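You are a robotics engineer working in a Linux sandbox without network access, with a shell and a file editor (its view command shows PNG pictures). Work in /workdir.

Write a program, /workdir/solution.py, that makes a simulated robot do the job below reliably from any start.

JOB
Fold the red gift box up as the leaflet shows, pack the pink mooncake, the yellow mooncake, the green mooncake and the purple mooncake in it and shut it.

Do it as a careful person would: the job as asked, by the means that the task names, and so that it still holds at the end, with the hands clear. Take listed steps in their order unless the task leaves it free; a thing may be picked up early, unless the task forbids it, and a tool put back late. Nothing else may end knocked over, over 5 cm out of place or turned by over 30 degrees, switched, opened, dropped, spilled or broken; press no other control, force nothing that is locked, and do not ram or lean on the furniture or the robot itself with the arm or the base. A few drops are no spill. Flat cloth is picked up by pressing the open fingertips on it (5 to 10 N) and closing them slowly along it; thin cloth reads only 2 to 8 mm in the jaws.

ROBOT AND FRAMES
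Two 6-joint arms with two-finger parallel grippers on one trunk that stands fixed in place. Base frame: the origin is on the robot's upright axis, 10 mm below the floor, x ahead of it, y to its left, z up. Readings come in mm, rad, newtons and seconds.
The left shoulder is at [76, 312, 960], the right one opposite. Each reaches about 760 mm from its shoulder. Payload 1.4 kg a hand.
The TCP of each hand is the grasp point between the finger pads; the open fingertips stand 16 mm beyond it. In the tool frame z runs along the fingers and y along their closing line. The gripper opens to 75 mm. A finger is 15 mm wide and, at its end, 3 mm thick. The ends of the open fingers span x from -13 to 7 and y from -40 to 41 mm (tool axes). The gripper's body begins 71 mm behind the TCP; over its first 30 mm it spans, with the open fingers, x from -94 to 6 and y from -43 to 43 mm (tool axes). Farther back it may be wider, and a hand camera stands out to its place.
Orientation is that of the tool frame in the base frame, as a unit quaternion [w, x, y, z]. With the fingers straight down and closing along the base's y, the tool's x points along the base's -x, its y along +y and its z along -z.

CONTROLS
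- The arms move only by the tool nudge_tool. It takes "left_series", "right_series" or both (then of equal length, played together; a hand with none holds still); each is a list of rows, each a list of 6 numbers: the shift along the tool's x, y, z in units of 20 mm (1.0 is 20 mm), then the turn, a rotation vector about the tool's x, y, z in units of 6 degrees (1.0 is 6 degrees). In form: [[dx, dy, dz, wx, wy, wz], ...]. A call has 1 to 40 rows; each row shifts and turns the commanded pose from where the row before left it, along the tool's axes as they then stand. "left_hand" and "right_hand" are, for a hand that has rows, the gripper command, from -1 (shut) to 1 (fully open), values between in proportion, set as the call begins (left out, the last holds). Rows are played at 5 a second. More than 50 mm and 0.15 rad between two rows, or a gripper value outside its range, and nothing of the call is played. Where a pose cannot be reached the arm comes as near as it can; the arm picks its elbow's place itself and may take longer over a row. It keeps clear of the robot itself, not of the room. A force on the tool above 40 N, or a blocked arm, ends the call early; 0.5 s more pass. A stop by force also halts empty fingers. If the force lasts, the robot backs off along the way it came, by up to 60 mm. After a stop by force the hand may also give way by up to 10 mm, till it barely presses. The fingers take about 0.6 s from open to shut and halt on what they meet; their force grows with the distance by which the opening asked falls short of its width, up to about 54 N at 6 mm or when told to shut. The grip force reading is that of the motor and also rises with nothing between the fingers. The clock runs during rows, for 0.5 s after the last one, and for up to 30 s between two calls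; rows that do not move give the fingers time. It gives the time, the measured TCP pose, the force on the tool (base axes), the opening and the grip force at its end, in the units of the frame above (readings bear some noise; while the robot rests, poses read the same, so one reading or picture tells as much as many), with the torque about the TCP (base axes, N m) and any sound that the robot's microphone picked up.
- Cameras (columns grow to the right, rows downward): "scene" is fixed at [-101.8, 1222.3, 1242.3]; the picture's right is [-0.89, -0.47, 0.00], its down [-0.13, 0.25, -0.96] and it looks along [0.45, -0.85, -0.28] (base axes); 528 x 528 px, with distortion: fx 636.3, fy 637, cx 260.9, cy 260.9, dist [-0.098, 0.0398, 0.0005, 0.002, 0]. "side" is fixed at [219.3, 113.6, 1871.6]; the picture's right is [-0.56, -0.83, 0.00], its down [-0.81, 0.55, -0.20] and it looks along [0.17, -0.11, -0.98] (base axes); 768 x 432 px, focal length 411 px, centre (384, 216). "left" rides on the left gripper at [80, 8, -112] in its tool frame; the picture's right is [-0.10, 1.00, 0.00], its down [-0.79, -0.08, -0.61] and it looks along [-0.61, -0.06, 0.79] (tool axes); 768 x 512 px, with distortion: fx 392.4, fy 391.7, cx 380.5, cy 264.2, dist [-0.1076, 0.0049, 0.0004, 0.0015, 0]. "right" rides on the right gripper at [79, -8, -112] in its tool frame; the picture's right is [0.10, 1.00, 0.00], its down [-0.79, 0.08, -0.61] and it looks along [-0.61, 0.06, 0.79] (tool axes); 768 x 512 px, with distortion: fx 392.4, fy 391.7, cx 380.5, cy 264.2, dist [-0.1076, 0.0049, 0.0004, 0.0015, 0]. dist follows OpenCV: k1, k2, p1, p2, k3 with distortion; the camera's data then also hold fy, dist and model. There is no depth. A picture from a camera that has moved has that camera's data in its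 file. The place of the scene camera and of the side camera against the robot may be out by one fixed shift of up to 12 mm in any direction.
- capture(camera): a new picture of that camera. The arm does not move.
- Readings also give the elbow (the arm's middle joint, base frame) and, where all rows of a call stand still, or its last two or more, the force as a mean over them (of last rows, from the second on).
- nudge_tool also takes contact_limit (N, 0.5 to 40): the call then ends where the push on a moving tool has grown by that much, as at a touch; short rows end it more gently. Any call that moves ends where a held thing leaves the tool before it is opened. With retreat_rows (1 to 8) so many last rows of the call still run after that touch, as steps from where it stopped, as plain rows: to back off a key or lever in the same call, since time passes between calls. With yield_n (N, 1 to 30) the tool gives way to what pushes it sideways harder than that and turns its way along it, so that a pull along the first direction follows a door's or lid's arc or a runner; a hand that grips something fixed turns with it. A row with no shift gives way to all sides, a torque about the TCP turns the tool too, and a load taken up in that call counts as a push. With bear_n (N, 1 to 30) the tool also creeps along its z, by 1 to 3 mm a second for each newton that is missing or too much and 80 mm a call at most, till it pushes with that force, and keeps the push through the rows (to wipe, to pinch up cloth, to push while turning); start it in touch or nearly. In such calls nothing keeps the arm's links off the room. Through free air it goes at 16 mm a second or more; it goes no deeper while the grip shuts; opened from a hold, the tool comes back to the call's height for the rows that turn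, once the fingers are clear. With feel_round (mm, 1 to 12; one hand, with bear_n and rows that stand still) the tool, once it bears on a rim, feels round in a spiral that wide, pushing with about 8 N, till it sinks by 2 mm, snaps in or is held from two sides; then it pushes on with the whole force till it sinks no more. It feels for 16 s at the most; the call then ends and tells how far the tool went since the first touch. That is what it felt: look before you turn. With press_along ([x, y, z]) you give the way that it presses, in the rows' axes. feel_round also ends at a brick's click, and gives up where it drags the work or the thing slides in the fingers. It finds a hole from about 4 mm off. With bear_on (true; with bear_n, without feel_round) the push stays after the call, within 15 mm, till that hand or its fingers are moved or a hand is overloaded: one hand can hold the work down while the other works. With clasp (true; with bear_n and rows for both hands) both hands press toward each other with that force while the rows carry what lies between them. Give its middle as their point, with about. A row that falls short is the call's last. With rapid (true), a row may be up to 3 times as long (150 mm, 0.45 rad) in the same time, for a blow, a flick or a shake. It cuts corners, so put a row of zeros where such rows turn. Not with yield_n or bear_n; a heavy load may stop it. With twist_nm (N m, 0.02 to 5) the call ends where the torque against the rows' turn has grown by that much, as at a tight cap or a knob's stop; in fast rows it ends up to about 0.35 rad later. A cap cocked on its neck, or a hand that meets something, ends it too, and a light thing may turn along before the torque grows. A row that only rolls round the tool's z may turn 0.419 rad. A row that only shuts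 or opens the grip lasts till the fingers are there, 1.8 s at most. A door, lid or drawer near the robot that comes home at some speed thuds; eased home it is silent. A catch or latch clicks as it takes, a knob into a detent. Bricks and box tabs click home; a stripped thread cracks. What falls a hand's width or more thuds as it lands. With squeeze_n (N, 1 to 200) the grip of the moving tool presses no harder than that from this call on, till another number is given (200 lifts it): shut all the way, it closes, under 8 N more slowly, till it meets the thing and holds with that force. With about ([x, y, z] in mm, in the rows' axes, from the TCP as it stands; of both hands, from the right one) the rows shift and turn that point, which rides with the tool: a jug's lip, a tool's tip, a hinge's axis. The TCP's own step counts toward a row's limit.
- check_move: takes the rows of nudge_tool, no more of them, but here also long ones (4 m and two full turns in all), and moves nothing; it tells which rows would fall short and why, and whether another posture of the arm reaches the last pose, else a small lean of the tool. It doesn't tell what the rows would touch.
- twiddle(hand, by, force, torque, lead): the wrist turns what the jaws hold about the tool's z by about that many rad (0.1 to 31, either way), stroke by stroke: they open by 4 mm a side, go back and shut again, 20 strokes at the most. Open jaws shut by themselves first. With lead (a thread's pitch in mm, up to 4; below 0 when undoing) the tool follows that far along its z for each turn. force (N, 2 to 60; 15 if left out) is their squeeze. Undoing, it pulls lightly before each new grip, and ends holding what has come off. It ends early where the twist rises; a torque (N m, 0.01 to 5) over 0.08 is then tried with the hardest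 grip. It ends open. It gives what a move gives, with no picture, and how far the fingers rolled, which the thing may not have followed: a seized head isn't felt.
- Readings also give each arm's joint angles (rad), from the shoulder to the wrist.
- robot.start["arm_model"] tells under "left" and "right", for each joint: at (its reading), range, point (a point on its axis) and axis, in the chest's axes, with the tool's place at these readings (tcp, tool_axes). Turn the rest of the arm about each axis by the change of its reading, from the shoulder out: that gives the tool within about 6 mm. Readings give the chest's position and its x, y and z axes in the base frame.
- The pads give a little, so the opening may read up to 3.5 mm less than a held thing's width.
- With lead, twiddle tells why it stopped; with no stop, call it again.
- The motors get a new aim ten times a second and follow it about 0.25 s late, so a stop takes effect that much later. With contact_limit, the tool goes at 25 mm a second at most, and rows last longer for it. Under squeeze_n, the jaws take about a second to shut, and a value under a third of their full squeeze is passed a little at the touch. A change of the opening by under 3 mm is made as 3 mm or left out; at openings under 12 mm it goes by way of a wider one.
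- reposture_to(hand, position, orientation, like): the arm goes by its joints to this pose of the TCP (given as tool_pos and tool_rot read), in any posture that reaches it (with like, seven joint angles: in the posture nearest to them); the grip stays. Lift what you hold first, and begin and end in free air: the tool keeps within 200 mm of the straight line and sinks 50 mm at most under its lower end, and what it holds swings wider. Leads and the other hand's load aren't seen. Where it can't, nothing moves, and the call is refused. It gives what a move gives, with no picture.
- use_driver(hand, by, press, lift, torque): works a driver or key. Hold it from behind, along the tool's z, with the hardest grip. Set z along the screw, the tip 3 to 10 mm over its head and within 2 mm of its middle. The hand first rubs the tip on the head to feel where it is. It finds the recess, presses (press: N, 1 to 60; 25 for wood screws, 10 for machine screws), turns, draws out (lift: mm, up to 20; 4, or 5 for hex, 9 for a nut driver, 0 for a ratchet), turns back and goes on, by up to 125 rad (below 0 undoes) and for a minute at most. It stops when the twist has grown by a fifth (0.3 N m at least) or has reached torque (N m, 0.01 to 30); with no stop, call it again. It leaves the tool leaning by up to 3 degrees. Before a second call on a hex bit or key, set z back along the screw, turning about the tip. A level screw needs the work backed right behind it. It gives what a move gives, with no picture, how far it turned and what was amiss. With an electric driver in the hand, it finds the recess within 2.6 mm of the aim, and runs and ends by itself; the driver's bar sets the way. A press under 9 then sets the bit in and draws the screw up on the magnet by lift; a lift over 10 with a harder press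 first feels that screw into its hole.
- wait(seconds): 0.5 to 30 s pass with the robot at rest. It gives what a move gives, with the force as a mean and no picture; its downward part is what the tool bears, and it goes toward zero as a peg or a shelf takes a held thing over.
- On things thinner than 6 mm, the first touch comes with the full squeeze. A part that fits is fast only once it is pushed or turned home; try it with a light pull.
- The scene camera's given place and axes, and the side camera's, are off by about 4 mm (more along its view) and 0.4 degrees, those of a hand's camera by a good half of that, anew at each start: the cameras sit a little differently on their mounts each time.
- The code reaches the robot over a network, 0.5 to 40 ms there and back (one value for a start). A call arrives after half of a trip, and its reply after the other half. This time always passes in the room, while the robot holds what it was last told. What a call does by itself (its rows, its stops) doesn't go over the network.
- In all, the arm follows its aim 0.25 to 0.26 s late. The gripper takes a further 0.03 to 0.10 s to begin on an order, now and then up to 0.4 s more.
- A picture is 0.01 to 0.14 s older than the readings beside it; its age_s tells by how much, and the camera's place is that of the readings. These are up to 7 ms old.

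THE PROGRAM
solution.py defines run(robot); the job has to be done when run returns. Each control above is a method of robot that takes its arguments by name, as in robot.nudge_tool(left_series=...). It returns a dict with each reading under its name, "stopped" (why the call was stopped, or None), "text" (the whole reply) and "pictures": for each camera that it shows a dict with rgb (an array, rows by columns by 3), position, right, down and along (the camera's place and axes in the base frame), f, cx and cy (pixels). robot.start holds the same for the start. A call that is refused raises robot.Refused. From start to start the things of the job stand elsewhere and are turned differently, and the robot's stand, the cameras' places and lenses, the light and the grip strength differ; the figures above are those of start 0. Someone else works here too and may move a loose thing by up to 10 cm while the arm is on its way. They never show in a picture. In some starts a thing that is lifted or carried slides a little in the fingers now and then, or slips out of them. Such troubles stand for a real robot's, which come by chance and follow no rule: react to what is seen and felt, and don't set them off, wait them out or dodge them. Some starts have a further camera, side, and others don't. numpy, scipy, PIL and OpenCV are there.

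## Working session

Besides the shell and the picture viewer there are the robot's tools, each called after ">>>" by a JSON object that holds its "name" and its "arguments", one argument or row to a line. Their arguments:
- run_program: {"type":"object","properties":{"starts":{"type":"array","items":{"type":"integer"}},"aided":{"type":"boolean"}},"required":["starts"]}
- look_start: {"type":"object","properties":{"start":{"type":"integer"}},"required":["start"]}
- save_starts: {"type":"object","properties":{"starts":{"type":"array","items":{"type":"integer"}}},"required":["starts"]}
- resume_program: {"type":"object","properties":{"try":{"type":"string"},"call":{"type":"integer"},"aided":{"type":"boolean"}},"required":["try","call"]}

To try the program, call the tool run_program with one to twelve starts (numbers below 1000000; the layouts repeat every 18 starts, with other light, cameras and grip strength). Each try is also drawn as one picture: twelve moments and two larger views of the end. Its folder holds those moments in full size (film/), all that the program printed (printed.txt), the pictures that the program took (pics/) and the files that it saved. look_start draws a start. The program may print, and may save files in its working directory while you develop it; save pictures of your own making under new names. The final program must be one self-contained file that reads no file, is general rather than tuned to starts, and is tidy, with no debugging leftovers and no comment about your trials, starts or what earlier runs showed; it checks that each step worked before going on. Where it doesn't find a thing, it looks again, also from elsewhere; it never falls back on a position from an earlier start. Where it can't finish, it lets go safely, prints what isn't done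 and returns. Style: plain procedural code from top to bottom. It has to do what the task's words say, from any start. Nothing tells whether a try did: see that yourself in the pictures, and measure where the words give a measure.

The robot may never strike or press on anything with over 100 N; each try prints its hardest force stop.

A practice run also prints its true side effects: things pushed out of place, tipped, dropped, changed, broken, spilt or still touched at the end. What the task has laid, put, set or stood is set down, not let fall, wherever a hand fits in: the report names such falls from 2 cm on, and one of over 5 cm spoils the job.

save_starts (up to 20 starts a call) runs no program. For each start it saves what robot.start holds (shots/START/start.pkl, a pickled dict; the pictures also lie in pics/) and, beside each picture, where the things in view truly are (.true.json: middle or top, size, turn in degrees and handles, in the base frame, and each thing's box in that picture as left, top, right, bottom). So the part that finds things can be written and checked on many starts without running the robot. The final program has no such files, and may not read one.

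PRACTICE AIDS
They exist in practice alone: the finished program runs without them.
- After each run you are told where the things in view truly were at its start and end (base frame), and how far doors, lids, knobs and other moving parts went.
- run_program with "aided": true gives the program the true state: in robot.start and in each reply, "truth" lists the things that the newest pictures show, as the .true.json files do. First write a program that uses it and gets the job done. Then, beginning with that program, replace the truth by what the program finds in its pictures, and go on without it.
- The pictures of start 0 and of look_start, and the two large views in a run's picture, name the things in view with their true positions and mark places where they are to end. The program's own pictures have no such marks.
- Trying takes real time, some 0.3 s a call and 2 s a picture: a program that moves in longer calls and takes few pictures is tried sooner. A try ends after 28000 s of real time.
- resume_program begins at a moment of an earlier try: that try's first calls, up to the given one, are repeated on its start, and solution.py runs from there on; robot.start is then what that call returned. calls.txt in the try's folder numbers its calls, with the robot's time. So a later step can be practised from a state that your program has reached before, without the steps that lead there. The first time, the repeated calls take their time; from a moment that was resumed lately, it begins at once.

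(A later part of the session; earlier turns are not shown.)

```bash
cd /workdir; python3 -c "
import pickle,json,os
for s in range(18):
    d=pickle.load(open(f'shots/{s}/start.pkl','rb'))
    P=d['pictures']
    print(s,list(P), d['chest position'], P['scene']['position'], P['side']['position'] if 'side' in P else None, d['left_tool_pos'], d['right_tool_pos'], P['left']['f'], P['side']['f'],P['left']['rgb'].shape,P['side']['rgb'].shape,P['scene']['rgb'].shape)
    seen={}
    for c in ('scene','side','left','right'):
        p=f'shots/{s}/pics/000_{c}.true.json'
        if os.path.exists(p):
            for t in json.load(open(p))['things']:
                t.pop('box',None)
                seen[t['name']]=t
    for n,t in sorted(seen.items()): print('    ',' '.join(str(v) for k,v in t.items() if k not in ('tilt','moves','now','foot_top_z')).replace('.0,',',').replace('.0]',']').replace('red gift box','B').replace(' mooncake',''))
"
```

```text
0 ['scene', 'right', 'left', 'side'] [0.0, -0.2, 960.0] [-101.8 1222.3 1242.3] [ 219.3  113.6 1871.6] [248.9, 478.8, 1003.8] [273.2, -442.8, 995.9] 392.4 410.6 (512, 768, 3) (432, 768, 3) (528, 528, 3)
     green [547, 448, 762] [48, 48, 24] 84.0
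     pink [532, -319, 762] [48, 48, 24] -118.0
     purple [439, 315, 762] [48, 48, 24] 92.0
     B [467, 12, 751] [176, 128, 3] -39.0
     B inside [469, 15, 753] [132, 101] -39.0
     B left back ear [437, 155, 751] [[417, 166, 751]] [0.64, 0.77, 0] [461, 138, 751] [90, 0]
     B left inner wall [326, 127, 751] [[310, 140, 751]] [0.64, 0.77, 0] [348, 109, 751] [90, 0]
     B left lid wing [509, 218, 751] [[503, 241, 751]] [0.64, 0.77, 0] [523, 202, 751] [90, 0]
     yellow [694, -177, 762] [48, 48, 24] 18.0
1 ['scene', 'right', 'left', 'side'] [0.2, 0.0, 960.0] [ 728.5  708.5 1197.6] [ 272.3   96.1 1866.4] [405.6, 370.3, 937.3] [186.1, -622.8, 942.8] 392.4 355.6 (512, 768, 3) (432, 768, 3) (528, 528, 3)
     green [643, -143, 745] [48, 48, 24] 172.0
     pink [238, -540, 745] [48, 48, 24] 10.0
     purple [448, -28, 745] [48, 48, 24] -154.0
     B [333, -282, 734] [176, 128, 3] -99.0
     B back wall [425, -296, 734] [-0.15, -0.99, 0] [397, -292, 734] [90, 0]
     B front wall [242, -268, 734] [0.15, 0.99, 0] [270, -272, 734] [90, 0]
     B inside [337, -283, 736] [132, 101] -99.0
     B right back ear [407, -408, 734] [[399, -431, 734]] [-0.99, 0.15, 0] [413, -380, 734] [90, 0]
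     B right front ear [226, -380, 734] [[226, -404, 734]] [-0.99, 0.15, 0] [228, -352, 734] [90, 0]
     B right inner wall [306, -462, 734] [[303, -482, 734]] [-0.99, 0.15, 0] [310, -433, 734] [90, 0]
     B right lid wing [503, -407, 734] [[513, -429, 734]] [-0.99, 0.15, 0] [502, -386, 734] [90, 0]
     B right outer wall [316, -398, 734] [-0.99, 0.15, 0] [320, -369, 734] [90, 0]
     B right wall top [311, -430, 734] [-0.99, 0.15, 0] [311, -427, 734] [90, 0]
     yellow [509, -553, 745] [48, 48, 24] 121.0
2 ['scene', 'right', 'left', 'side'] [0.0, -0.1, 960.0] [  72.6 -731.8 1088.7] [ 255.3   94.8 1762.1] [338.5, 205.5, 956.8] [311.1, -113.0, 956.9] 392.4 322.8 (512, 768, 3) (432, 768, 3) (528, 528, 3)
     green [393, 332, 758] [48, 48, 24] -173.0
     pink [507, -232, 758] [48, 48, 24] -104.0
     purple [520, 343, 758] [48, 48, 24] 131.0
     B [308, 19, 747] [176, 128, 3] -83.0
     B front wall [216, 7, 747] [-0.12, 0.99, 0] [244, 11, 747] [90, 0]
     B inside [312, 19, 749] [132, 101] -83.0
     B left back ear [385, 143, 747] [[378, 166, 747]] [0.99, 0.12, 0] [390, 115, 747] [90, 0]
     B left inner wall [285, 199, 747] [[283, 220, 747]] [0.99, 0.12, 0] [289, 171, 747] [90, 0]
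     B left outer wall [293, 136, 747] [0.99, 0.12, 0] [297, 107, 747] [90, 0]
     B left wall top [289, 168, 747] [0.99, 0.12, 0] [290, 164, 747] [90, 0]
     B right back ear [413, -82, 747] [[412, -106, 747]] [-0.99, -0.12, 0] [411, -54, 747] [90, 0]
     B right front ear [231, -105, 747] [[238, -128, 747]] [-0.99, -0.12, 0] [225, -77, 747] [90, 0]
     B right inner wall [330, -161, 747] [[333, -182, 747]] [-0.99, -0.12, 0] [327, -133, 747] [90, 0]
     B right outer wall [322, -98, 747] [-0.99, -0.12, 0] [319, -69, 747] [90, 0]
     B right wall top [326, -130, 747] [-0.99, -0.12, 0] [326, -126, 747] [90, 0]
     yellow [612, -121, 758] [48, 48, 24] -147.0
3 ['scene', 'right', 'left', 'side'] [-0.1, 0.0, 959.9] [ -23.6 -679.7 1102.4] [ 322.3   34.  1808. ] [352.4, 479.6, 953.6] [295.3, -152.7, 997.3] 392.4 442.8 (512, 768, 3) (432, 768, 3) (528, 528, 3)
     green [622, 297, 755] [48, 48, 24] -172.0
     pink [568, -367, 755] [48, 48, 24] 124.0
     purple [649, 83, 755] [48, 48, 24] 179.0
     B [452, -99, 745] [176, 128, 3] -93.0
     B back wall [545, -104, 745] [-0.05, -1, 0] [516, -102, 745] [90, 0]
     B front wall [359, -95, 745] [0.05, 1, 0] [388, -97, 745] [90, 0]
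     B inside [456, -100, 746] [132, 101] -93.0
     B left front ear [366, 18, 745] [[371, 41, 745]] [1, -0.05, 0] [362, -10, 745] [90, 0]
     B left outer wall [457, 18, 745] [1, -0.05, 0] [456, -11, 745] [90, 0]
     B left wall top [459, 50, 745] [1, -0.05, 0] [459, 47, 745] [90, 0]
     B right back ear [538, -217, 745] [[533, -240, 745]] [-1, 0.05, 0] [542, -189, 745] [90, 0]
     B right front ear [355, -209, 745] [[358, -232, 745]] [-1, 0.05, 0] [354, -180, 745] [90, 0]
     B right inner wall [444, -281, 745] [[443, -302, 745]] [-1, 0.05, 0] [445, -252, 745] [90, 0]
     B right outer wall [447, -217, 745] [-1, 0.05, 0] [448, -188, 745] [90, 0]
     B right wall top [445, -249, 745] [-1, 0.05, 0] [445, -246, 745] [90, 0]
     yellow [717, -295, 755] [48, 48, 24] -98.0
4 ['scene', 'right', 'left', 'side'] [0.2, -0.1, 960.1] [  83.7 -747.3 1041.5] [ 180.9 -192.5 2117.7] [252.3, 479.2, 980.6] [313.2, -109.3, 943.1] 392.4 535.6 (512, 768, 3) (432, 768, 3) (528, 528, 3)
     green [519, 353, 744] [48, 48, 24] 104.0
     pink [597, -219, 744] [48, 48, 24] -142.0
     purple [690, 253, 744] [48, 48, 24] 15.0
     B [421, 64, 734] [176, 128, 3] -78.0
     B back wall [512, 84, 734] [0.21, -0.98, 0] [484, 78, 734] [90, 0]
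     B front wall [331, 44, 734] [-0.21, 0.98, 0] [359, 50, 734] [90, 0]
     B inside [425, 65, 735] [132, 101] -78.0
     B left front ear [308, 156, 734] [[307, 179, 734]] [0.98, 0.21, 0] [312, 127, 734] [90, 0]
     B left inner wall [383, 242, 734] [[379, 262, 734]] [0.98, 0.21, 0] [389, 214, 734] [90, 0]
     B left outer wall [396, 179, 734] [0.98, 0.21, 0] [403, 150, 734] [90, 0]
     B right back ear [535, -27, 734] [[536, -51, 734]] [-0.98, -0.21, 0] [531, 1, 734] [90, 0]
     B right front ear [356, -66, 734] [[365, -88, 734]] [-0.98, -0.21, 0] [348, -39, 734] [90, 0]
     B right inner wall [460, -114, 734] [[464, -134, 734]] [-0.98, -0.21, 0] [454, -86, 734] [90, 0]
     B right outer wall [446, -51, 734] [-0.98, -0.21, 0] [440, -22, 734] [90, 0]
     B right wall top [453, -82, 734] [-0.98, -0.21, 0] [452, -79, 734] [90, 0]
     yellow [491, -309, 744] [48, 48, 24] -46.0
5 ['scene', 'right', 'left', 'side'] [-0.1, 0.1, 960.0] [  65.1 -731.8 1210. ] [ 280.3  324.7 1736.1] [371.0, 452.1, 948.2] [308.5, -245.2, 1025.4] 392.4 593.5 (512, 768, 3) (432, 768, 3) (528, 528, 3)
     green [618, 198, 748] [48, 48, 24] -134.0
     pink [453, -355, 748] [48, 48, 24] -56.0
     purple [615, 21, 748] [48, 48, 24] -7.0
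     B [434, -126, 738] [176, 128, 3] 14.0
     B back wall [412, -36, 738] [0.97, 0.24, 0] [419, -64, 738] [90, 0]
     B front wall [456, -216, 738] [-0.97, -0.24, 0] [449, -188, 738] [90, 0]
     B inside [433, -122, 739] [132, 101] 14.0
     B left back ear [302, -64, 738] [[280, -74, 738]] [-0.24, 0.97, 0] [329, -55, 738] [90, 0]
     B left front ear [346, -242, 738] [[322, -244, 738]] [-0.24, 0.97, 0] [374, -238, 738] [90, 0]
     B left inner wall [258, -170, 738] [[238, -174, 738]] [-0.24, 0.97, 0] [286, -163, 738] [90, 0]
     B left lid wing [294, 31, 738] [[272, 40, 738]] [-0.24, 0.97, 0] [316, 33, 738] [90, 0]
     B left outer wall [320, -154, 738] [-0.24, 0.97, 0] [348, -147, 738] [90, 0]
     B left wall top [289, -162, 738] [-0.24, 0.97, 0] [292, -161, 738] [90, 0]
     B right front ear [566, -188, 738] [[588, -179, 738]] [0.24, -0.97, 0] [539, -197, 738] [90, 0]
     B tuck flap [369, 138, 738] [[365, 155, 738]] [0.97, 0.24, 0] [375, 113, 738] [90, 0]
     yellow [325, -306, 748] [48, 48, 24] -94.0
6 ['scene', 'right', 'left', 'side'] [0.3, 0.2, 960.0] [ 245.9  734.7 1109.2] [ 790.2  -53.7 1694.7] [324.9, 67.5, 945.1] [299.6, -144.9, 980.2] 392.4 472.0 (512, 768, 3) (432, 768, 3) (528, 528, 3)
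     green [372, 247, 744] [48, 48, 24] 126.0
     pink [655, -297, 744] [48, 48, 24] 113.0
     purple [613, 218, 744] [48, 48, 24] -167.0
     B [415, -82, 733] [176, 128, 3] -81.0
     B front wall [323, -97, 733] [-0.16, 0.99, 0] [352, -92, 733] [90, 0]
     B inside [419, -81, 735] [132, 101] -81.0
     B left back ear [487, 45, 733] [[480, 67, 733]] [0.99, 0.16, 0] [494, 17, 733] [90, 0]
     B left front ear [306, 15, 733] [[306, 39, 733]] [0.99, 0.16, 0] [309, -13, 733] [90, 0]
     B left inner wall [386, 97, 733] [[383, 118, 733]] [0.99, 0.16, 0] [391, 69, 733] [90, 0]
     B left outer wall [396, 34, 733] [0.99, 0.16, 0] [401, 5, 733] [90, 0]
     B left wall top [391, 66, 733] [0.99, 0.16, 0] [392, 62, 733] [90, 0]
     B right front ear [343, -209, 733] [[350, -231, 733]] [-0.99, -0.16, 0] [336, -181, 733] [90, 0]
     B right inner wall [444, -261, 733] [[447, -282, 733]] [-0.99, -0.16, 0] [439, -233, 733] [90, 0]
     B right outer wall [434, -198, 733] [-0.99, -0.16, 0] [429, -169, 733] [90, 0]
     B right wall top [439, -230, 733] [-0.99, -0.16, 0] [438, -226, 733] [90, 0]
     yellow [468, -390, 744] [48, 48, 24] 42.0
7 ['scene', 'right', 'left', 'side'] [0.2, 0.1, 959.8] [ 192.  -830.8 1188.4] [  34.7  171.9 2079. ] [319.4, 89.9, 962.7] [292.4, -161.7, 985.2] 392.4 593.5 (512, 768, 3) (432, 768, 3) (528, 528, 3)
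     green [446, 249, 762] [48, 48, 24] 101.0
     pink [480, -344, 762] [48, 48, 24] -97.0
     purple [399, 321, 762] [48, 48, 24] -62.0
     B [440, -61, 751] [176, 128, 3] 112.0
     B back wall [354, -96, 751] [-0.37, 0.93, 0] [381, -85, 751] [90, 0]
     B inside [437, -62, 753] [132, 101] 112.0
     B left back ear [397, -200, 751] [[410, -221, 751]] [-0.93, -0.37, 0] [385, -175, 751] [90, 0]
     B left lid wing [304, -222, 751] [[299, -245, 751]] [-0.93, -0.37, 0] [299, -200, 751] [90, 0]
     B lid [269, -130, 751] [-0.37, 0.93, 0] [327, -106, 751] [90, 0]
     B right back ear [313, 10, 751] [[308, 33, 751]] [0.93, 0.37, 0] [322, -17, 751] [90, 0]
     B right front ear [483, 79, 751] [[471, 99, 751]] [0.93, 0.37, 0] [496, 53, 751] [90, 0]
     B right inner wall [373, 108, 751] [[365, 127, 751]] [0.93, 0.37, 0] [383, 81, 751] [90, 0]
     B right outer wall [396, 48, 751] [0.93, 0.37, 0] [407, 21, 751] [90, 0]
     B right wall top [384, 78, 751] [0.93, 0.37, 0] [386, 75, 751] [90, 0]
     B tuck flap [188, -162, 751] [[171, -169, 751]] [-0.37, 0.93, 0] [211, -153, 751] [90, 0]
     yellow [382, -325, 762] [48, 48, 24] -172.0
8 ['scene', 'right', 'left', 'side'] [0.0, -0.0, 959.9] [ 270.9 -825.9 1297.7] [ 314.5  -53.5 1832.5] [281.6, 433.2, 956.5] [317.6, -233.7, 1020.3] 392.4 559.6 (512, 768, 3) (432, 768, 3) (528, 528, 3)
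     green [669, 116, 760] [48, 48, 24] -87.0
     pink [639, -233, 760] [48, 48, 24] -145.0
     purple [622, 226, 760] [48, 48, 24] -11.0
     B [445, -82, 750] [176, 128, 3] -70.0
     B back wall [533, -50, 750] [0.34, -0.94, 0] [505, -60, 750] [90, 0]
     B front wall [358, -113, 750] [-0.34, 0.94, 0] [385, -103, 750] [90, 0]
     B inside [449, -80, 751] [132, 101] -70.0
     B left front ear [321, -6, 750] [[316, 17, 750]] [0.94, 0.34, 0] [328, -34, 750] [90, 0]
     B left outer wall [405, 29, 750] [0.94, 0.34, 0] [415, 1, 750] [90, 0]
     B left wall top [395, 59, 750] [0.94, 0.34, 0] [396, 56, 750] [90, 0]
     B right back ear [570, -158, 750] [[574, -181, 750]] [-0.94, -0.34, 0] [562, -130, 750] [90, 0]
     B right front ear [397, -220, 750] [[409, -240, 750]] [-0.94, -0.34, 0] [386, -193, 750] [90, 0]
     B right inner wall [507, -253, 750] [[514, -272, 750]] [-0.94, -0.34, 0] [497, -226, 750] [90, 0]
     B right outer wall [485, -192, 750] [-0.94, -0.34, 0] [475, -165, 750] [90, 0]
     B right wall top [496, -223, 750] [-0.94, -0.34, 0] [495, -219, 750] [90, 0]
     yellow [546, -392, 760] [48, 48, 24] 51.0
9 ['scene', 'right', 'left', 'side'] [-0.0, -0.1, 960.0] [  17.3 -833.2 1039.8] [ 289.  -374.5 1722.7] [314.6, 105.9, 970.9] [254.8, -469.7, 1015.2] 392.4 448.7 (512, 768, 3) (432, 768, 3) (528, 528, 3)
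     green [608, 242, 748] [48, 48, 24] 5.0
     pink [413, -262, 748] [48, 48, 24] 157.0
     purple [535, 265, 748] [48, 48, 24] -173.0
     B [432, -23, 737] [176, 128, 3] -123.0
     B back wall [511, -73, 737] [-0.54, -0.84, 0] [486, -58, 737] [90, 0]
     B front wall [354, 27, 737] [0.54, 0.84, 0] [378, 11, 737] [90, 0]
     B inside [436, -25, 739] [132, 101] -123.0
     B left back ear [571, 23, 737] [[580, 45, 737]] [0.84, -0.54, 0] [557, -2, 737] [90, 0]
     B left front ear [416, 122, 737] [[432, 139, 737]] [0.84, -0.54, 0] [399, 99, 737] [90, 0]
     B left inner wall [530, 130, 737] [[542, 147, 737]] [0.84, -0.54, 0] [515, 106, 737] [90, 0]
     B left outer wall [496, 76, 737] [0.84, -0.54, 0] [480, 51, 737] [90, 0]
     B left wall top [513, 103, 737] [0.84, -0.54, 0] [511, 100, 737] [90, 0]
     B right front ear [294, -69, 737] [[285, -91, 737]] [-0.84, 0.54, 0] [308, -44, 737] [90, 0]
     B right outer wall [369, -122, 737] [-0.84, 0.54, 0] [385, -98, 737] [90, 0]
     B right wall top [352, -149, 737] [-0.84, 0.54, 0] [353, -146, 737] [90, 0]
     yellow [531, -316, 748] [48, 48, 24] -65.0
10 ['scene', 'right', 'left', 'side'] [0.1, -0.0, 959.9] [ 166.7  895.2 1074.3] [ 247.3  147.1 1867. ] [289.4, 414.0, 953.9] [358.3, -251.9, 957.2] 392.4 317.1 (512, 768, 3) (432, 768, 3) (528, 528, 3)
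     green [454, 228, 759] [48, 48, 24] -88.0
     pink [447, -441, 759] [48, 48, 24] 140.0
     purple [603, 117, 759] [48, 48, 24] -36.0
     B [369, -25, 749] [176, 128, 3] -121.0
     B back wall [448, -73, 749] [-0.52, -0.85, 0] [424, -58, 749] [90, 0]
     B front wall [290, 23, 749] [0.52, 0.85, 0] [314, 8, 749] [90, 0]
     B inside [372, -27, 750] [132, 101] -121.0
     B lid [526, -121, 749] [-0.52, -0.85, 0] [473, -88, 749] [90, 0]
     B right back ear [388, -170, 749] [[373, -188, 749]] [-0.85, 0.52, 0] [405, -146, 749] [90, 0]
     B right front ear [231, -74, 749] [[223, -97, 749]] [-0.85, 0.52, 0] [245, -49, 749] [90, 0]
     B right inner wall [275, -180, 749] [[264, -198, 749]] [-0.85, 0.52, 0] [289, -156, 749] [90, 0]
     B right lid wing [477, -206, 749] [[479, -230, 749]] [-0.85, 0.52, 0] [485, -186, 749] [90, 0]
     B right outer wall [308, -125, 749] [-0.85, 0.52, 0] [323, -100, 749] [90, 0]
     B right wall top [291, -153, 749] [-0.85, 0.52, 0] [293, -150, 749] [90, 0]
     B tuck flap [601, -166, 749] [[616, -175, 749]] [-0.52, -0.85, 0] [580, -153, 749] [90, 0]
     yellow [213, -436, 759] [48, 48, 24] -173.0
11 ['scene', 'right', 'left', 'side'] [-0.1, 0.1, 960.1] [  118.6 -1004.6  1213.8] [ 611.9   81.4 1734.9] [333.3, 208.9, 954.8] [261.9, -73.8, 975.6] 392.4 552.3 (512, 768, 3) (432, 768, 3) (528, 528, 3)
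     green [263, 449, 755] [48, 48, 24] 153.0
     pink [402, -219, 755] [48, 48, 24] -53.0
     purple [392, 369, 755] [48, 48, 24] -93.0
     B [423, 29, 745] [176, 128, 3] 49.0
     B back wall [353, 90, 745] [0.66, 0.75, 0] [375, 71, 745] [90, 0]
     B inside [420, 31, 746] [132, 101] 49.0
     B left back ear [279, 3, 745] [[267, -17, 745]] [-0.75, 0.66, 0] [297, 26, 745] [90, 0]
     B left inner wall [304, -108, 745] [[290, -124, 745]] [-0.75, 0.66, 0] [323, -87, 745] [90, 0]
     B left lid wing [218, 77, 745] [[195, 71, 745]] [-0.75, 0.66, 0] [235, 91, 745] [90, 0]
     B left outer wall [346, -60, 745] [-0.75, 0.66, 0] [365, -38, 745] [90, 0]
     B left wall top [325, -84, 745] [-0.75, 0.66, 0] [327, -82, 745] [90, 0]
     B lid [284, 150, 745] [0.66, 0.75, 0] [331, 109, 745] [90, 0]
     B right back ear [428, 175, 745] [[447, 190, 745]] [0.75, -0.66, 0] [408, 154, 745] [90, 0]
     B right lid wing [347, 225, 745] [[349, 249, 745]] [0.75, -0.66, 0] [336, 207, 745] [90, 0]
     B tuck flap [218, 207, 745] [[204, 219, 745]] [0.66, 0.75, 0] [237, 191, 745] [90, 0]
     yellow [518, -167, 755] [48, 48, 24] -28.0
12 ['scene', 'right', 'left', 'side'] [0.1, 0.1, 959.9] [ 149.7  831.9 1113.2] [ 253.9  120.1 1764.5] [297.8, 150.1, 998.6] [314.1, -110.7, 960.1] 392.4 516.4 (512, 768, 3) (432, 768, 3) (528, 528, 3)
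     green [521, 348, 761] [48, 48, 24] -92.0
     pink [542, -263, 761] [48, 48, 24] -159.0
     purple [374, 293, 761] [48, 48, 24] -5.0
     B [325, -49, 751] [176, 128, 3] -95.0
     B back wall [418, -58, 751] [-0.09, -1, 0] [389, -55, 751] [90, 0]
     B front wall [233, -40, 751] [0.09, 1, 0] [262, -43, 751] [90, 0]
     B inside [329, -49, 752] [132, 101] -95.0
     B left inner wall [342, 132, 751] [[344, 152, 751]] [1, -0.09, 0] [340, 103, 751] [90, 0]
     B left outer wall [336, 68, 751] [1, -0.09, 0] [334, 39, 751] [90, 0]
     B left wall top [339, 100, 751] [1, -0.09, 0] [339, 97, 751] [90, 0]
     B right back ear [406, -171, 751] [[400, -194, 751]] [-1, 0.09, 0] [411, -142, 751] [90, 0]
     B right front ear [223, -153, 751] [[225, -177, 751]] [-1, 0.09, 0] [224, -125, 751] [90, 0]
     B right inner wall [308, -230, 751] [[306, -251, 751]] [-1, 0.09, 0] [311, -202, 751] [90, 0]
     B right outer wall [314, -166, 751] [-1, 0.09, 0] [317, -137, 751] [90, 0]
     B right wall top [311, -198, 751] [-1, 0.09, 0] [312, -195, 751] [90, 0]
     yellow [437, -266, 761] [48, 48, 24] -117.0
13 ['scene', 'right', 'left', 'side'] [0.1, -0.1, 960.0] [ 328.8 -890.6 1160.6] [ 317.1  -67.  1791.7] [303.7, 388.4, 965.1] [293.1, -264.9, 1011.9] 392.4 512.1 (512, 768, 3) (432, 768, 3) (528, 528, 3)
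     green [672, 8, 743] [48, 48, 24] 6.0
     pink [391, -436, 743] [48, 48, 24] -80.0
     purple [402, 122, 743] [48, 48, 24] 22.0
     B [436, -150, 733] [176, 128, 3] -105.0
     B back wall [526, -174, 733] [-0.26, -0.97, 0] [498, -167, 733] [90, 0]
     B front wall [347, -126, 733] [0.26, 0.97, 0] [374, -133, 733] [90, 0]
     B inside [440, -151, 734] [132, 101] -105.0
     B left front ear [377, -17, 733] [[387, 5, 733]] [0.97, -0.26, 0] [368, -44, 733] [90, 0]
     B left outer wall [467, -37, 733] [0.97, -0.26, 0] [459, -65, 733] [90, 0]
     B right back ear [495, -283, 733] [[486, -305, 733]] [-0.97, 0.26, 0] [505, -256, 733] [90, 0]
     B right front ear [318, -236, 733] [[316, -259, 733]] [-0.97, 0.26, 0] [324, -208, 733] [90, 0]
     B right inner wall [389, -325, 733] [[384, -345, 733]] [-0.97, 0.26, 0] [397, -298, 733] [90, 0]
     B right lid wing [591, -293, 733] [[599, -316, 733]] [-0.97, 0.26, 0] [593, -272, 733] [90, 0]
     B right outer wall [406, -264, 733] [-0.97, 0.26, 0] [413, -235, 733] [90, 0]
     B right wall top [397, -295, 733] [-0.97, 0.26, 0] [398, -291, 733] [90, 0]
     yellow [538, -384, 743] [48, 48, 24] -133.0
14 ['scene', 'right', 'left', 'side'] [-0.1, -0.0, 960.0] [ -207.8 -1498.9  1463.7] [ 232.8 -306.2 1780.9] [294.2, 414.4, 1008.3] [295.5, -259.8, 945.8] 392.4 460.3 (512, 768, 3) (432, 768, 3) (528, 528, 3)
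     green [573, 190, 748] [48, 48, 24] 16.0
     pink [478, -470, 748] [48, 48, 24] 40.0
     purple [694, 225, 748] [48, 48, 24] 127.0
     B [362, -106, 737] [176, 128, 3] -130.0
     B back wall [434, -166, 737] [-0.64, -0.77, 0] [411, -147, 737] [90, 0]
     B front wall [290, -47, 737] [0.64, 0.77, 0] [312, -65, 737] [90, 0]
     B inside [365, -109, 739] [132, 101] -130.0
     B lid [504, -224, 737] [-0.64, -0.77, 0] [456, -184, 737] [90, 0]
     B right back ear [360, -252, 737] [[342, -268, 737]] [-0.77, 0.64, 0] [380, -231, 737] [90, 0]
     B right front ear [219, -135, 737] [[207, -156, 737]] [-0.77, 0.64, 0] [235, -112, 737] [90, 0]
     B right inner wall [246, -246, 737] [[233, -262, 737]] [-0.77, 0.64, 0] [264, -224, 737] [90, 0]
     B right lid wing [442, -301, 737] [[441, -325, 737]] [-0.77, 0.64, 0] [453, -282, 737] [90, 0]
     B right outer wall [287, -197, 737] [-0.77, 0.64, 0] [305, -174, 737] [90, 0]
     B right wall top [266, -222, 737] [-0.77, 0.64, 0] [268, -219, 737] [90, 0]
     B tuck flap [571, -280, 737] [[585, -291, 737]] [-0.64, -0.77, 0] [552, -263, 737] [90, 0]
     yellow [574, -379, 748] [48, 48, 24] -66.0
15 ['scene', 'right', 'left', 'side'] [0.1, 0.1, 959.9] [   64.8 -1210.2  1100.4] [ 224.9 -248.1 1721. ] [268.2, 54.9, 974.9] [339.1, -200.0, 940.7] 392.4 394.1 (512, 768, 3) (432, 768, 3) (528, 528, 3)
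     green [412, 222, 742] [48, 48, 24] -31.0
     pink [511, -329, 742] [48, 48, 24] -73.0
     purple [582, 131, 742] [48, 48, 24] -31.0
     B [399, -73, 732] [176, 128, 3] -108.0
     B back wall [487, -103, 732] [-0.32, -0.95, 0] [460, -94, 732] [90, 0]
     B front wall [311, -44, 732] [0.32, 0.95, 0] [338, -53, 732] [90, 0]
     B inside [403, -75, 733] [132, 101] -108.0
     B left front ear [348, 63, 732] [[359, 84, 732]] [0.95, -0.32, 0] [337, 37, 732] [90, 0]
     B left outer wall [436, 38, 732] [0.95, -0.32, 0] [427, 10, 732] [90, 0]
     B right back ear [450, -210, 732] [[439, -231, 732]] [-0.95, 0.32, 0] [461, -184, 732] [90, 0]
     B right front ear [276, -152, 732] [[272, -175, 732]] [-0.95, 0.32, 0] [283, -124, 732] [90, 0]
     B right inner wall [341, -246, 732] [[335, -265, 732]] [-0.95, 0.32, 0] [350, -218, 732] [90, 0]
     B right lid wing [544, -226, 732] [[551, -249, 732]] [-0.95, 0.32, 0] [548, -204, 732] [90, 0]
     B right outer wall [362, -185, 732] [-0.95, 0.32, 0] [371, -157, 732] [90, 0]
     B right wall top [351, -215, 732] [-0.95, 0.32, 0] [352, -212, 732] [90, 0]
     yellow [417, -377, 742] [48, 48, 24] 32.0
16 ['scene', 'right', 'left', 'side'] [0.2, -0.0, 960.0] [ 356.9  843.5 1183.6] [ 289.6 -336.2 1789.3] [308.7, 119.3, 957.6] [264.6, -455.7, 955.3] 392.4 487.0 (512, 768, 3) (432, 768, 3) (528, 528, 3)
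     green [577, 230, 758] [48, 48, 24] -24.0
     pink [563, -191, 758] [48, 48, 24] 88.0
     purple [441, 344, 758] [48, 48, 24] 151.0
     B [463, 6, 748] [176, 128, 3] -93.0
     B back wall [556, 2, 748] [-0.04, -1, 0] [527, 4, 748] [90, 0]
     B front wall [371, 11, 748] [0.04, 1, 0] [399, 9, 748] [90, 0]
     B inside [467, 6, 749] [132, 101] -93.0
     B left back ear [560, 116, 748] [[557, 139, 748]] [1, -0.04, 0] [561, 87, 748] [90, 0]
     B left front ear [377, 124, 748] [[382, 147, 748]] [1, -0.04, 0] [373, 95, 748] [90, 0]
     B left inner wall [471, 188, 748] [[472, 209, 748]] [1, -0.04, 0] [470, 159, 748] [90, 0]
     B left outer wall [468, 124, 748] [1, -0.04, 0] [467, 95, 748] [90, 0]
     B left wall top [470, 156, 748] [1, -0.04, 0] [470, 153, 748] [90, 0]
     B right front ear [366, -103, 748] [[369, -126, 748]] [-1, 0.04, 0] [366, -74, 748] [90, 0]
     B right outer wall [458, -111, 748] [-1, 0.04, 0] [459, -82, 748] [90, 0]
     B right wall top [456, -143, 748] [-1, 0.04, 0] [457, -140, 748] [90, 0]
     yellow [578, -303, 758] [48, 48, 24] -139.0
17 ['scene', 'right', 'left', 'side'] [0.2, -0.1, 960.0] [-2.0000e-01 -9.8950e+02  1.1502e+03] [ 239.7  167.5 1805.5] [316.6, 347.1, 955.2] [258.5, -371.9, 1029.2] 392.4 337.7 (512, 768, 3) (432, 768, 3) (528, 528, 3)
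     green [553, -28, 759] [48, 48, 24] 101.0
     pink [225, -467, 759] [48, 48, 24] -168.0
     purple [574, 69, 759] [48, 48, 24] 143.0
     B [437, -249, 749] [176, 128, 3] 15.0
     B back wall [414, -159, 749] [0.97, 0.25, 0] [421, -187, 749] [90, 0]
     B front wall [461, -339, 749] [-0.97, -0.25, 0] [453, -311, 749] [90, 0]
     B inside [436, -245, 750] [132, 101] 15.0
     B left back ear [304, -189, 749] [[283, -199, 749]] [-0.25, 0.97, 0] [331, -180, 749] [90, 0]
     B left front ear [351, -367, 749] [[327, -369, 749]] [-0.25, 0.97, 0] [379, -362, 749] [90, 0]
     B left inner wall [261, -295, 749] [[241, -301, 749]] [-0.25, 0.97, 0] [289, -288, 749] [90, 0]
     B left lid wing [295, -94, 749] [[272, -86, 749]] [-0.25, 0.97, 0] [316, -92, 749] [90, 0]
     B left outer wall [324, -279, 749] [-0.25, 0.97, 0] [352, -272, 749] [90, 0]
     B left wall top [292, -287, 749] [-0.25, 0.97, 0] [296, -286, 749] [90, 0]
     B right front ear [570, -309, 749] [[592, -300, 749]] [0.25, -0.97, 0] [543, -319, 749] [90, 0]
     B tuck flap [368, 14, 749] [[364, 31, 749]] [0.97, 0.25, 0] [375, -11, 749] [90, 0]
     yellow [454, -611, 759] [48, 48, 24] -156.0
```

View /workdir/v/side0.png

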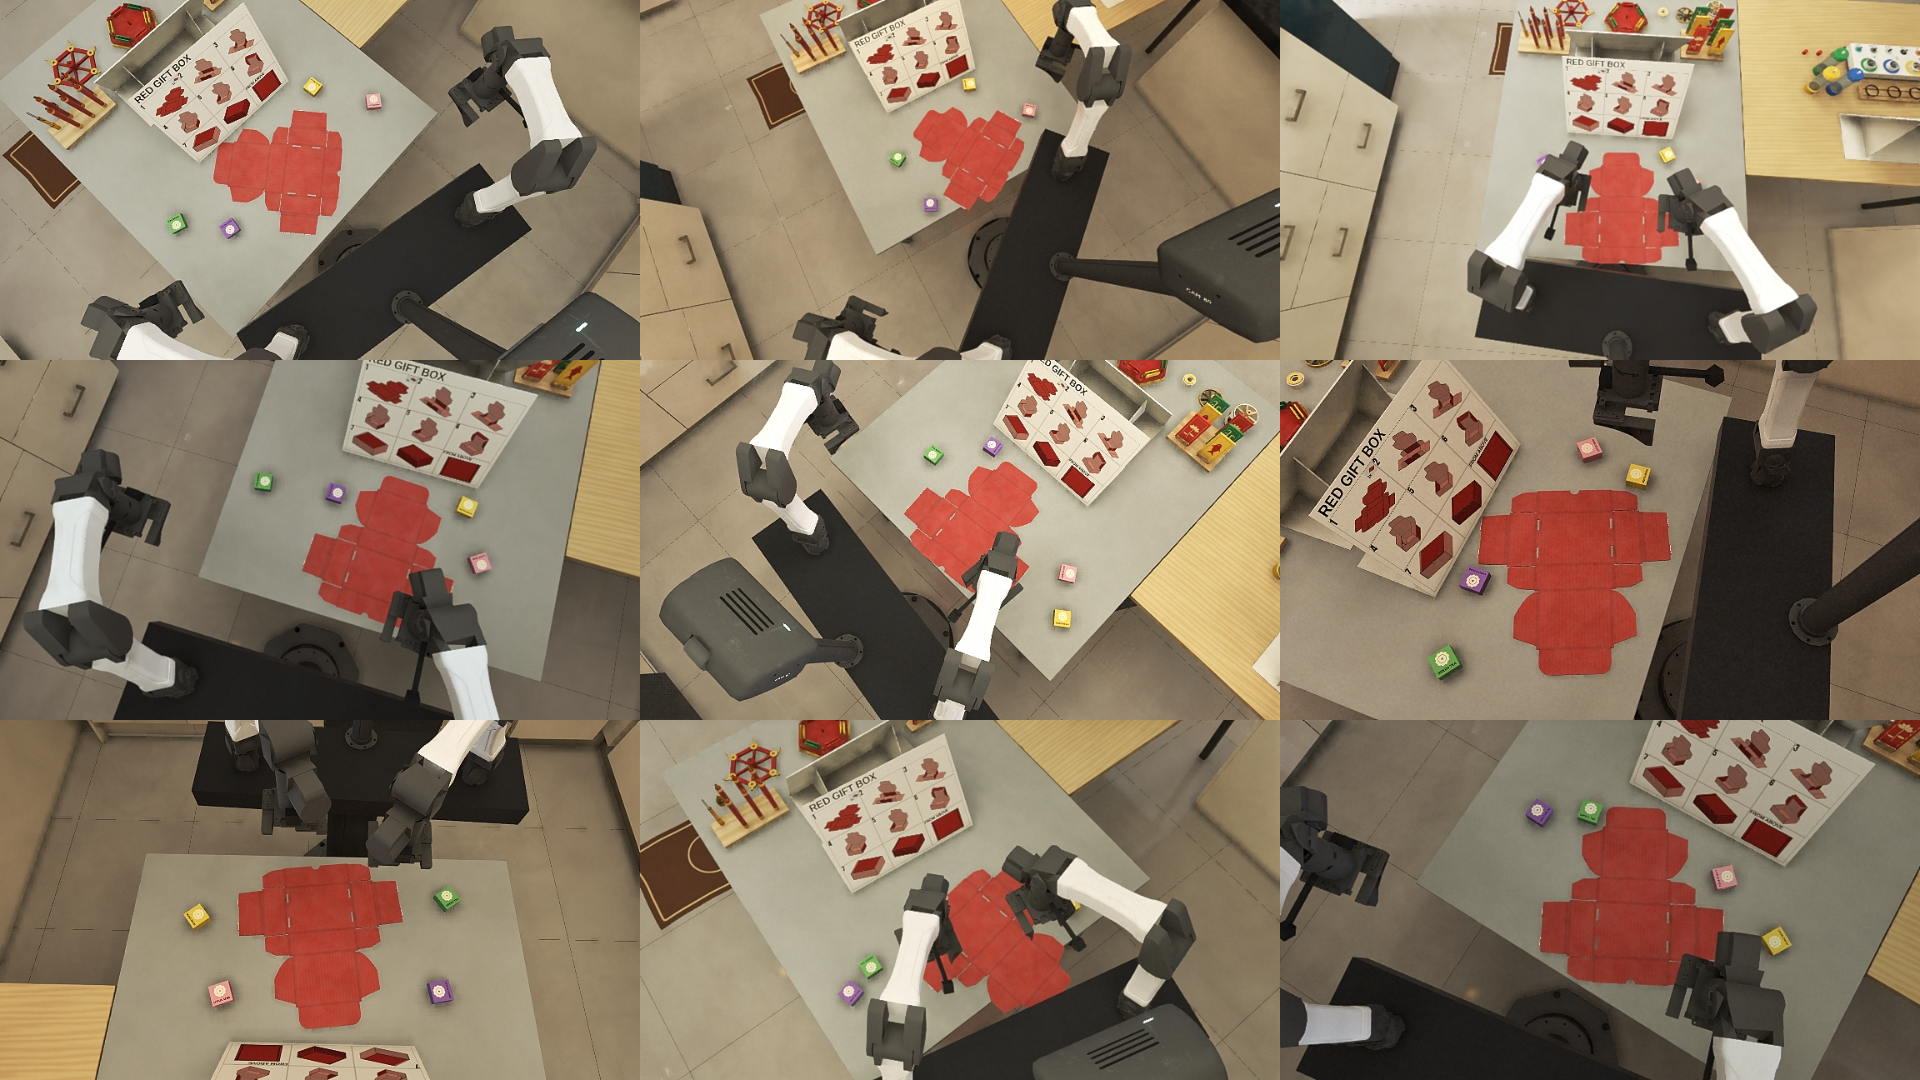

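View /workdir/v/scene.png

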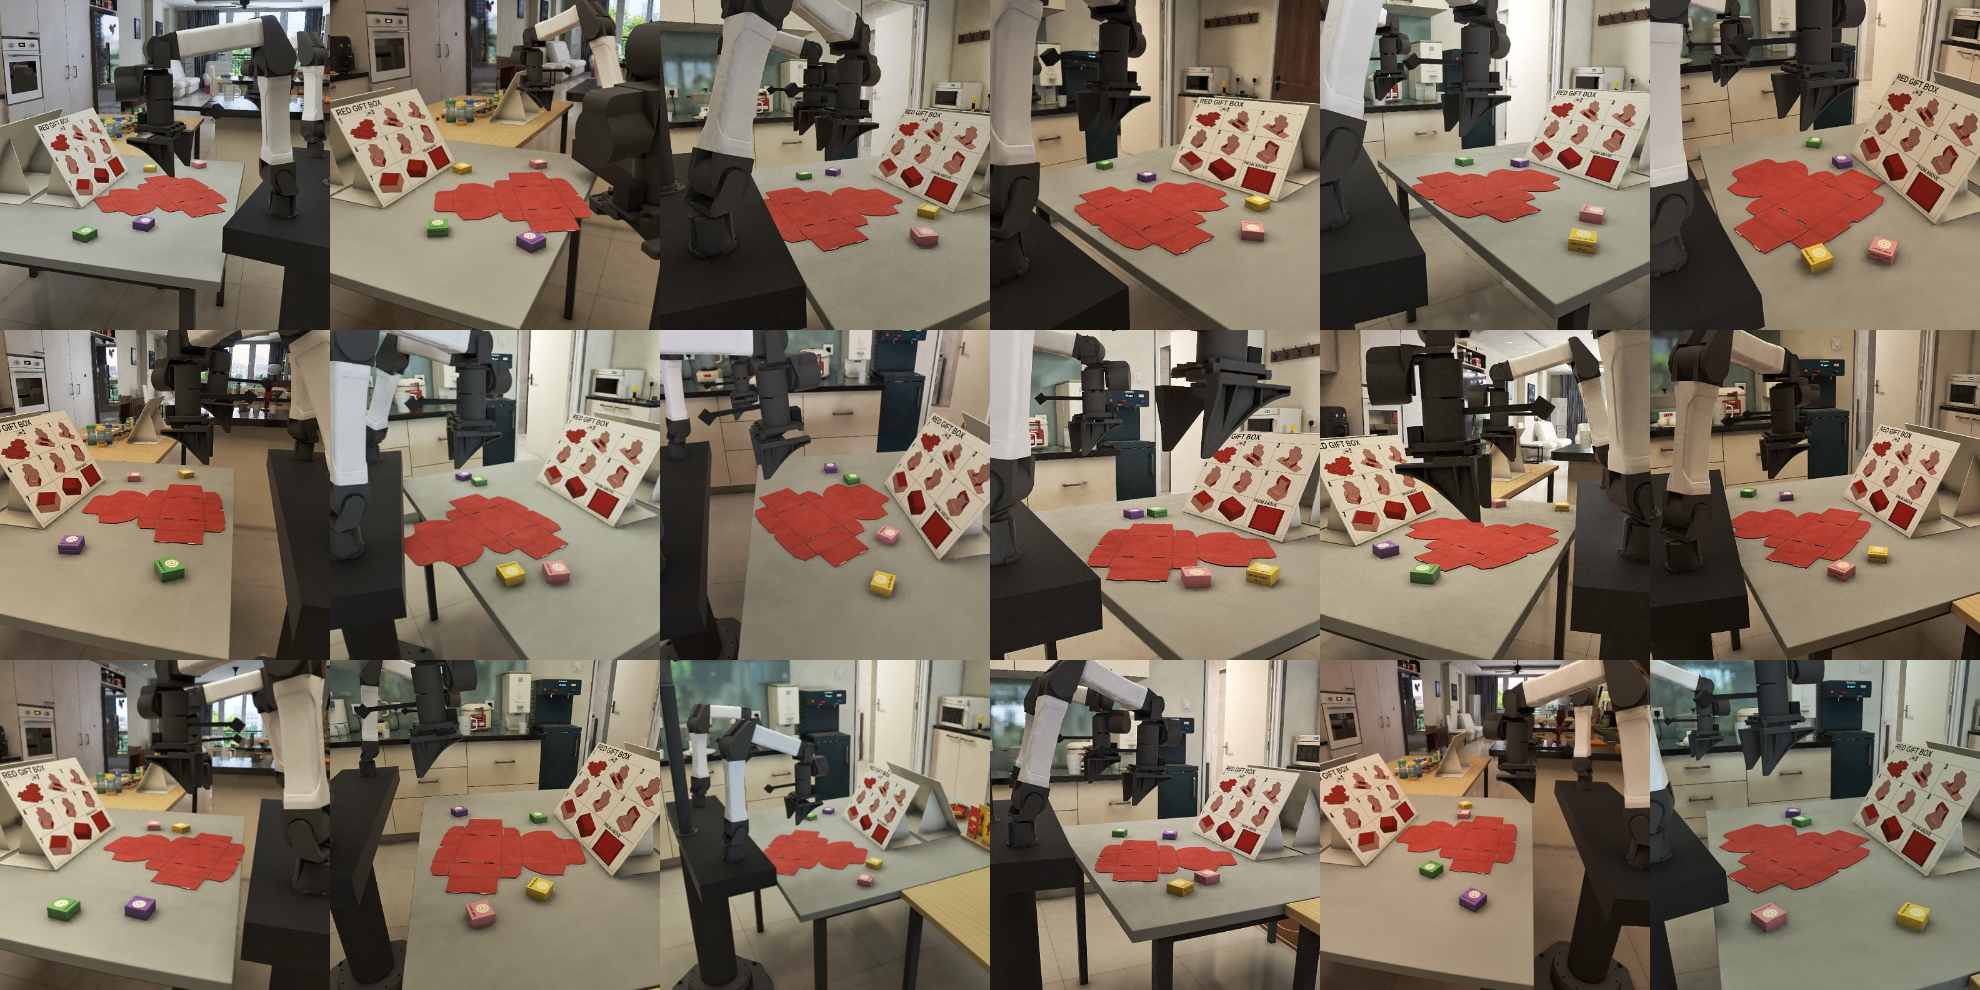

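```bash
cd /workdir; cat > util.py <<'E'
import numpy as np, cv2, pickle, json, os
def load(s):
    return pickle.load(open(f'/workdir/shots/{s}/start.pkl','rb'))
def truth(s):
    seen={}
    for c in ('scene','side','left','right'):
        p=f'/workdir/shots/{s}/pics/000_{c}.true.json'
        if os.path.exists(p):
            for t in json.load(open(p))['things']: seen[t['name']]=t
    return seen
def project(p,X):
    X=np.asarray(X,float)-np.asarray(p['position'])
    x=X@np.asarray(p['right']);y=X@np.asarray(p['down']);z=X@np.asarray(p['along'])
    x=x/z;y=y/z
    if p.get('dist') is not None:
        k1,k2,p1,p2,k3=p['dist'];r=x*x+y*y;g=1+k1*r+k2*r*r+k3*r**3
        x,y=x*g+2*p1*x*y+p2*(r+2*x*x),y*g+p1*(r+2*y*y)+2*p2*x*y
    return np.stack([p['f']*x+p['cx'],p.get('fy',p['f'])*y+p['cy']],-1)
def ortho(p,O,U,V,ur,vr,s):
    u=np.arange(ur[0],ur[1],1/s);v=np.arange(vr[1],vr[0],-1/s)
    G=np.asarray(O)+u[None,:,None]*np.asarray(U)+v[:,None,None]*np.asarray(V)
    m=project(p,G).astype(np.float32)
    return cv2.remap(p['rgb'],m[...,0],m[...,1],cv2.INTER_CUBIC)
E
python3 -c "
from util import *
ims=[]
for s in (5,8):
    d=load(s);t=truth(s)['red gift box'];a=np.radians(t['yaw'])
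    im=ortho(d['pictures']['side'],t['centre'],[np.cos(a),np.sin(a),0],[-np.sin(a),np.cos(a),0],(-230,230),(-140,320),2).copy()
    for x in range(-200,201,50): cv2.line(im,((x+230)*2,0),((x+230)*2,12),(0,0,0));cv2.putText(im,str(x),((x+230)*2-10,24),0,.4,(0,0,0))
    for y in range(-100,301,50): cv2.line(im,(0,(320-y)*2),(12,(320-y)*2),(0,0,0));cv2.putText(im,str(y),(14,(320-y)*2),0,.4,(0,0,0))
    ims.append(im)
cv2.imwrite('v/a.png',np.hstack(ims)[...,::-1])
im=cv2.imread('shots/5/pics/000_side.png')
src=np.float32([[33,193],[183,-8],[290,103],[186,285]]);dst=np.float32([[0,0],[1200,0],[1200,900],[0,900]])
cv2.imwrite('v/b.png',cv2.warpPerspective(im,cv2.getPerspectiveTransform(src,dst),(1200,900),flags=cv2.INTER_CUBIC))
"
```

```text
(no output)
```

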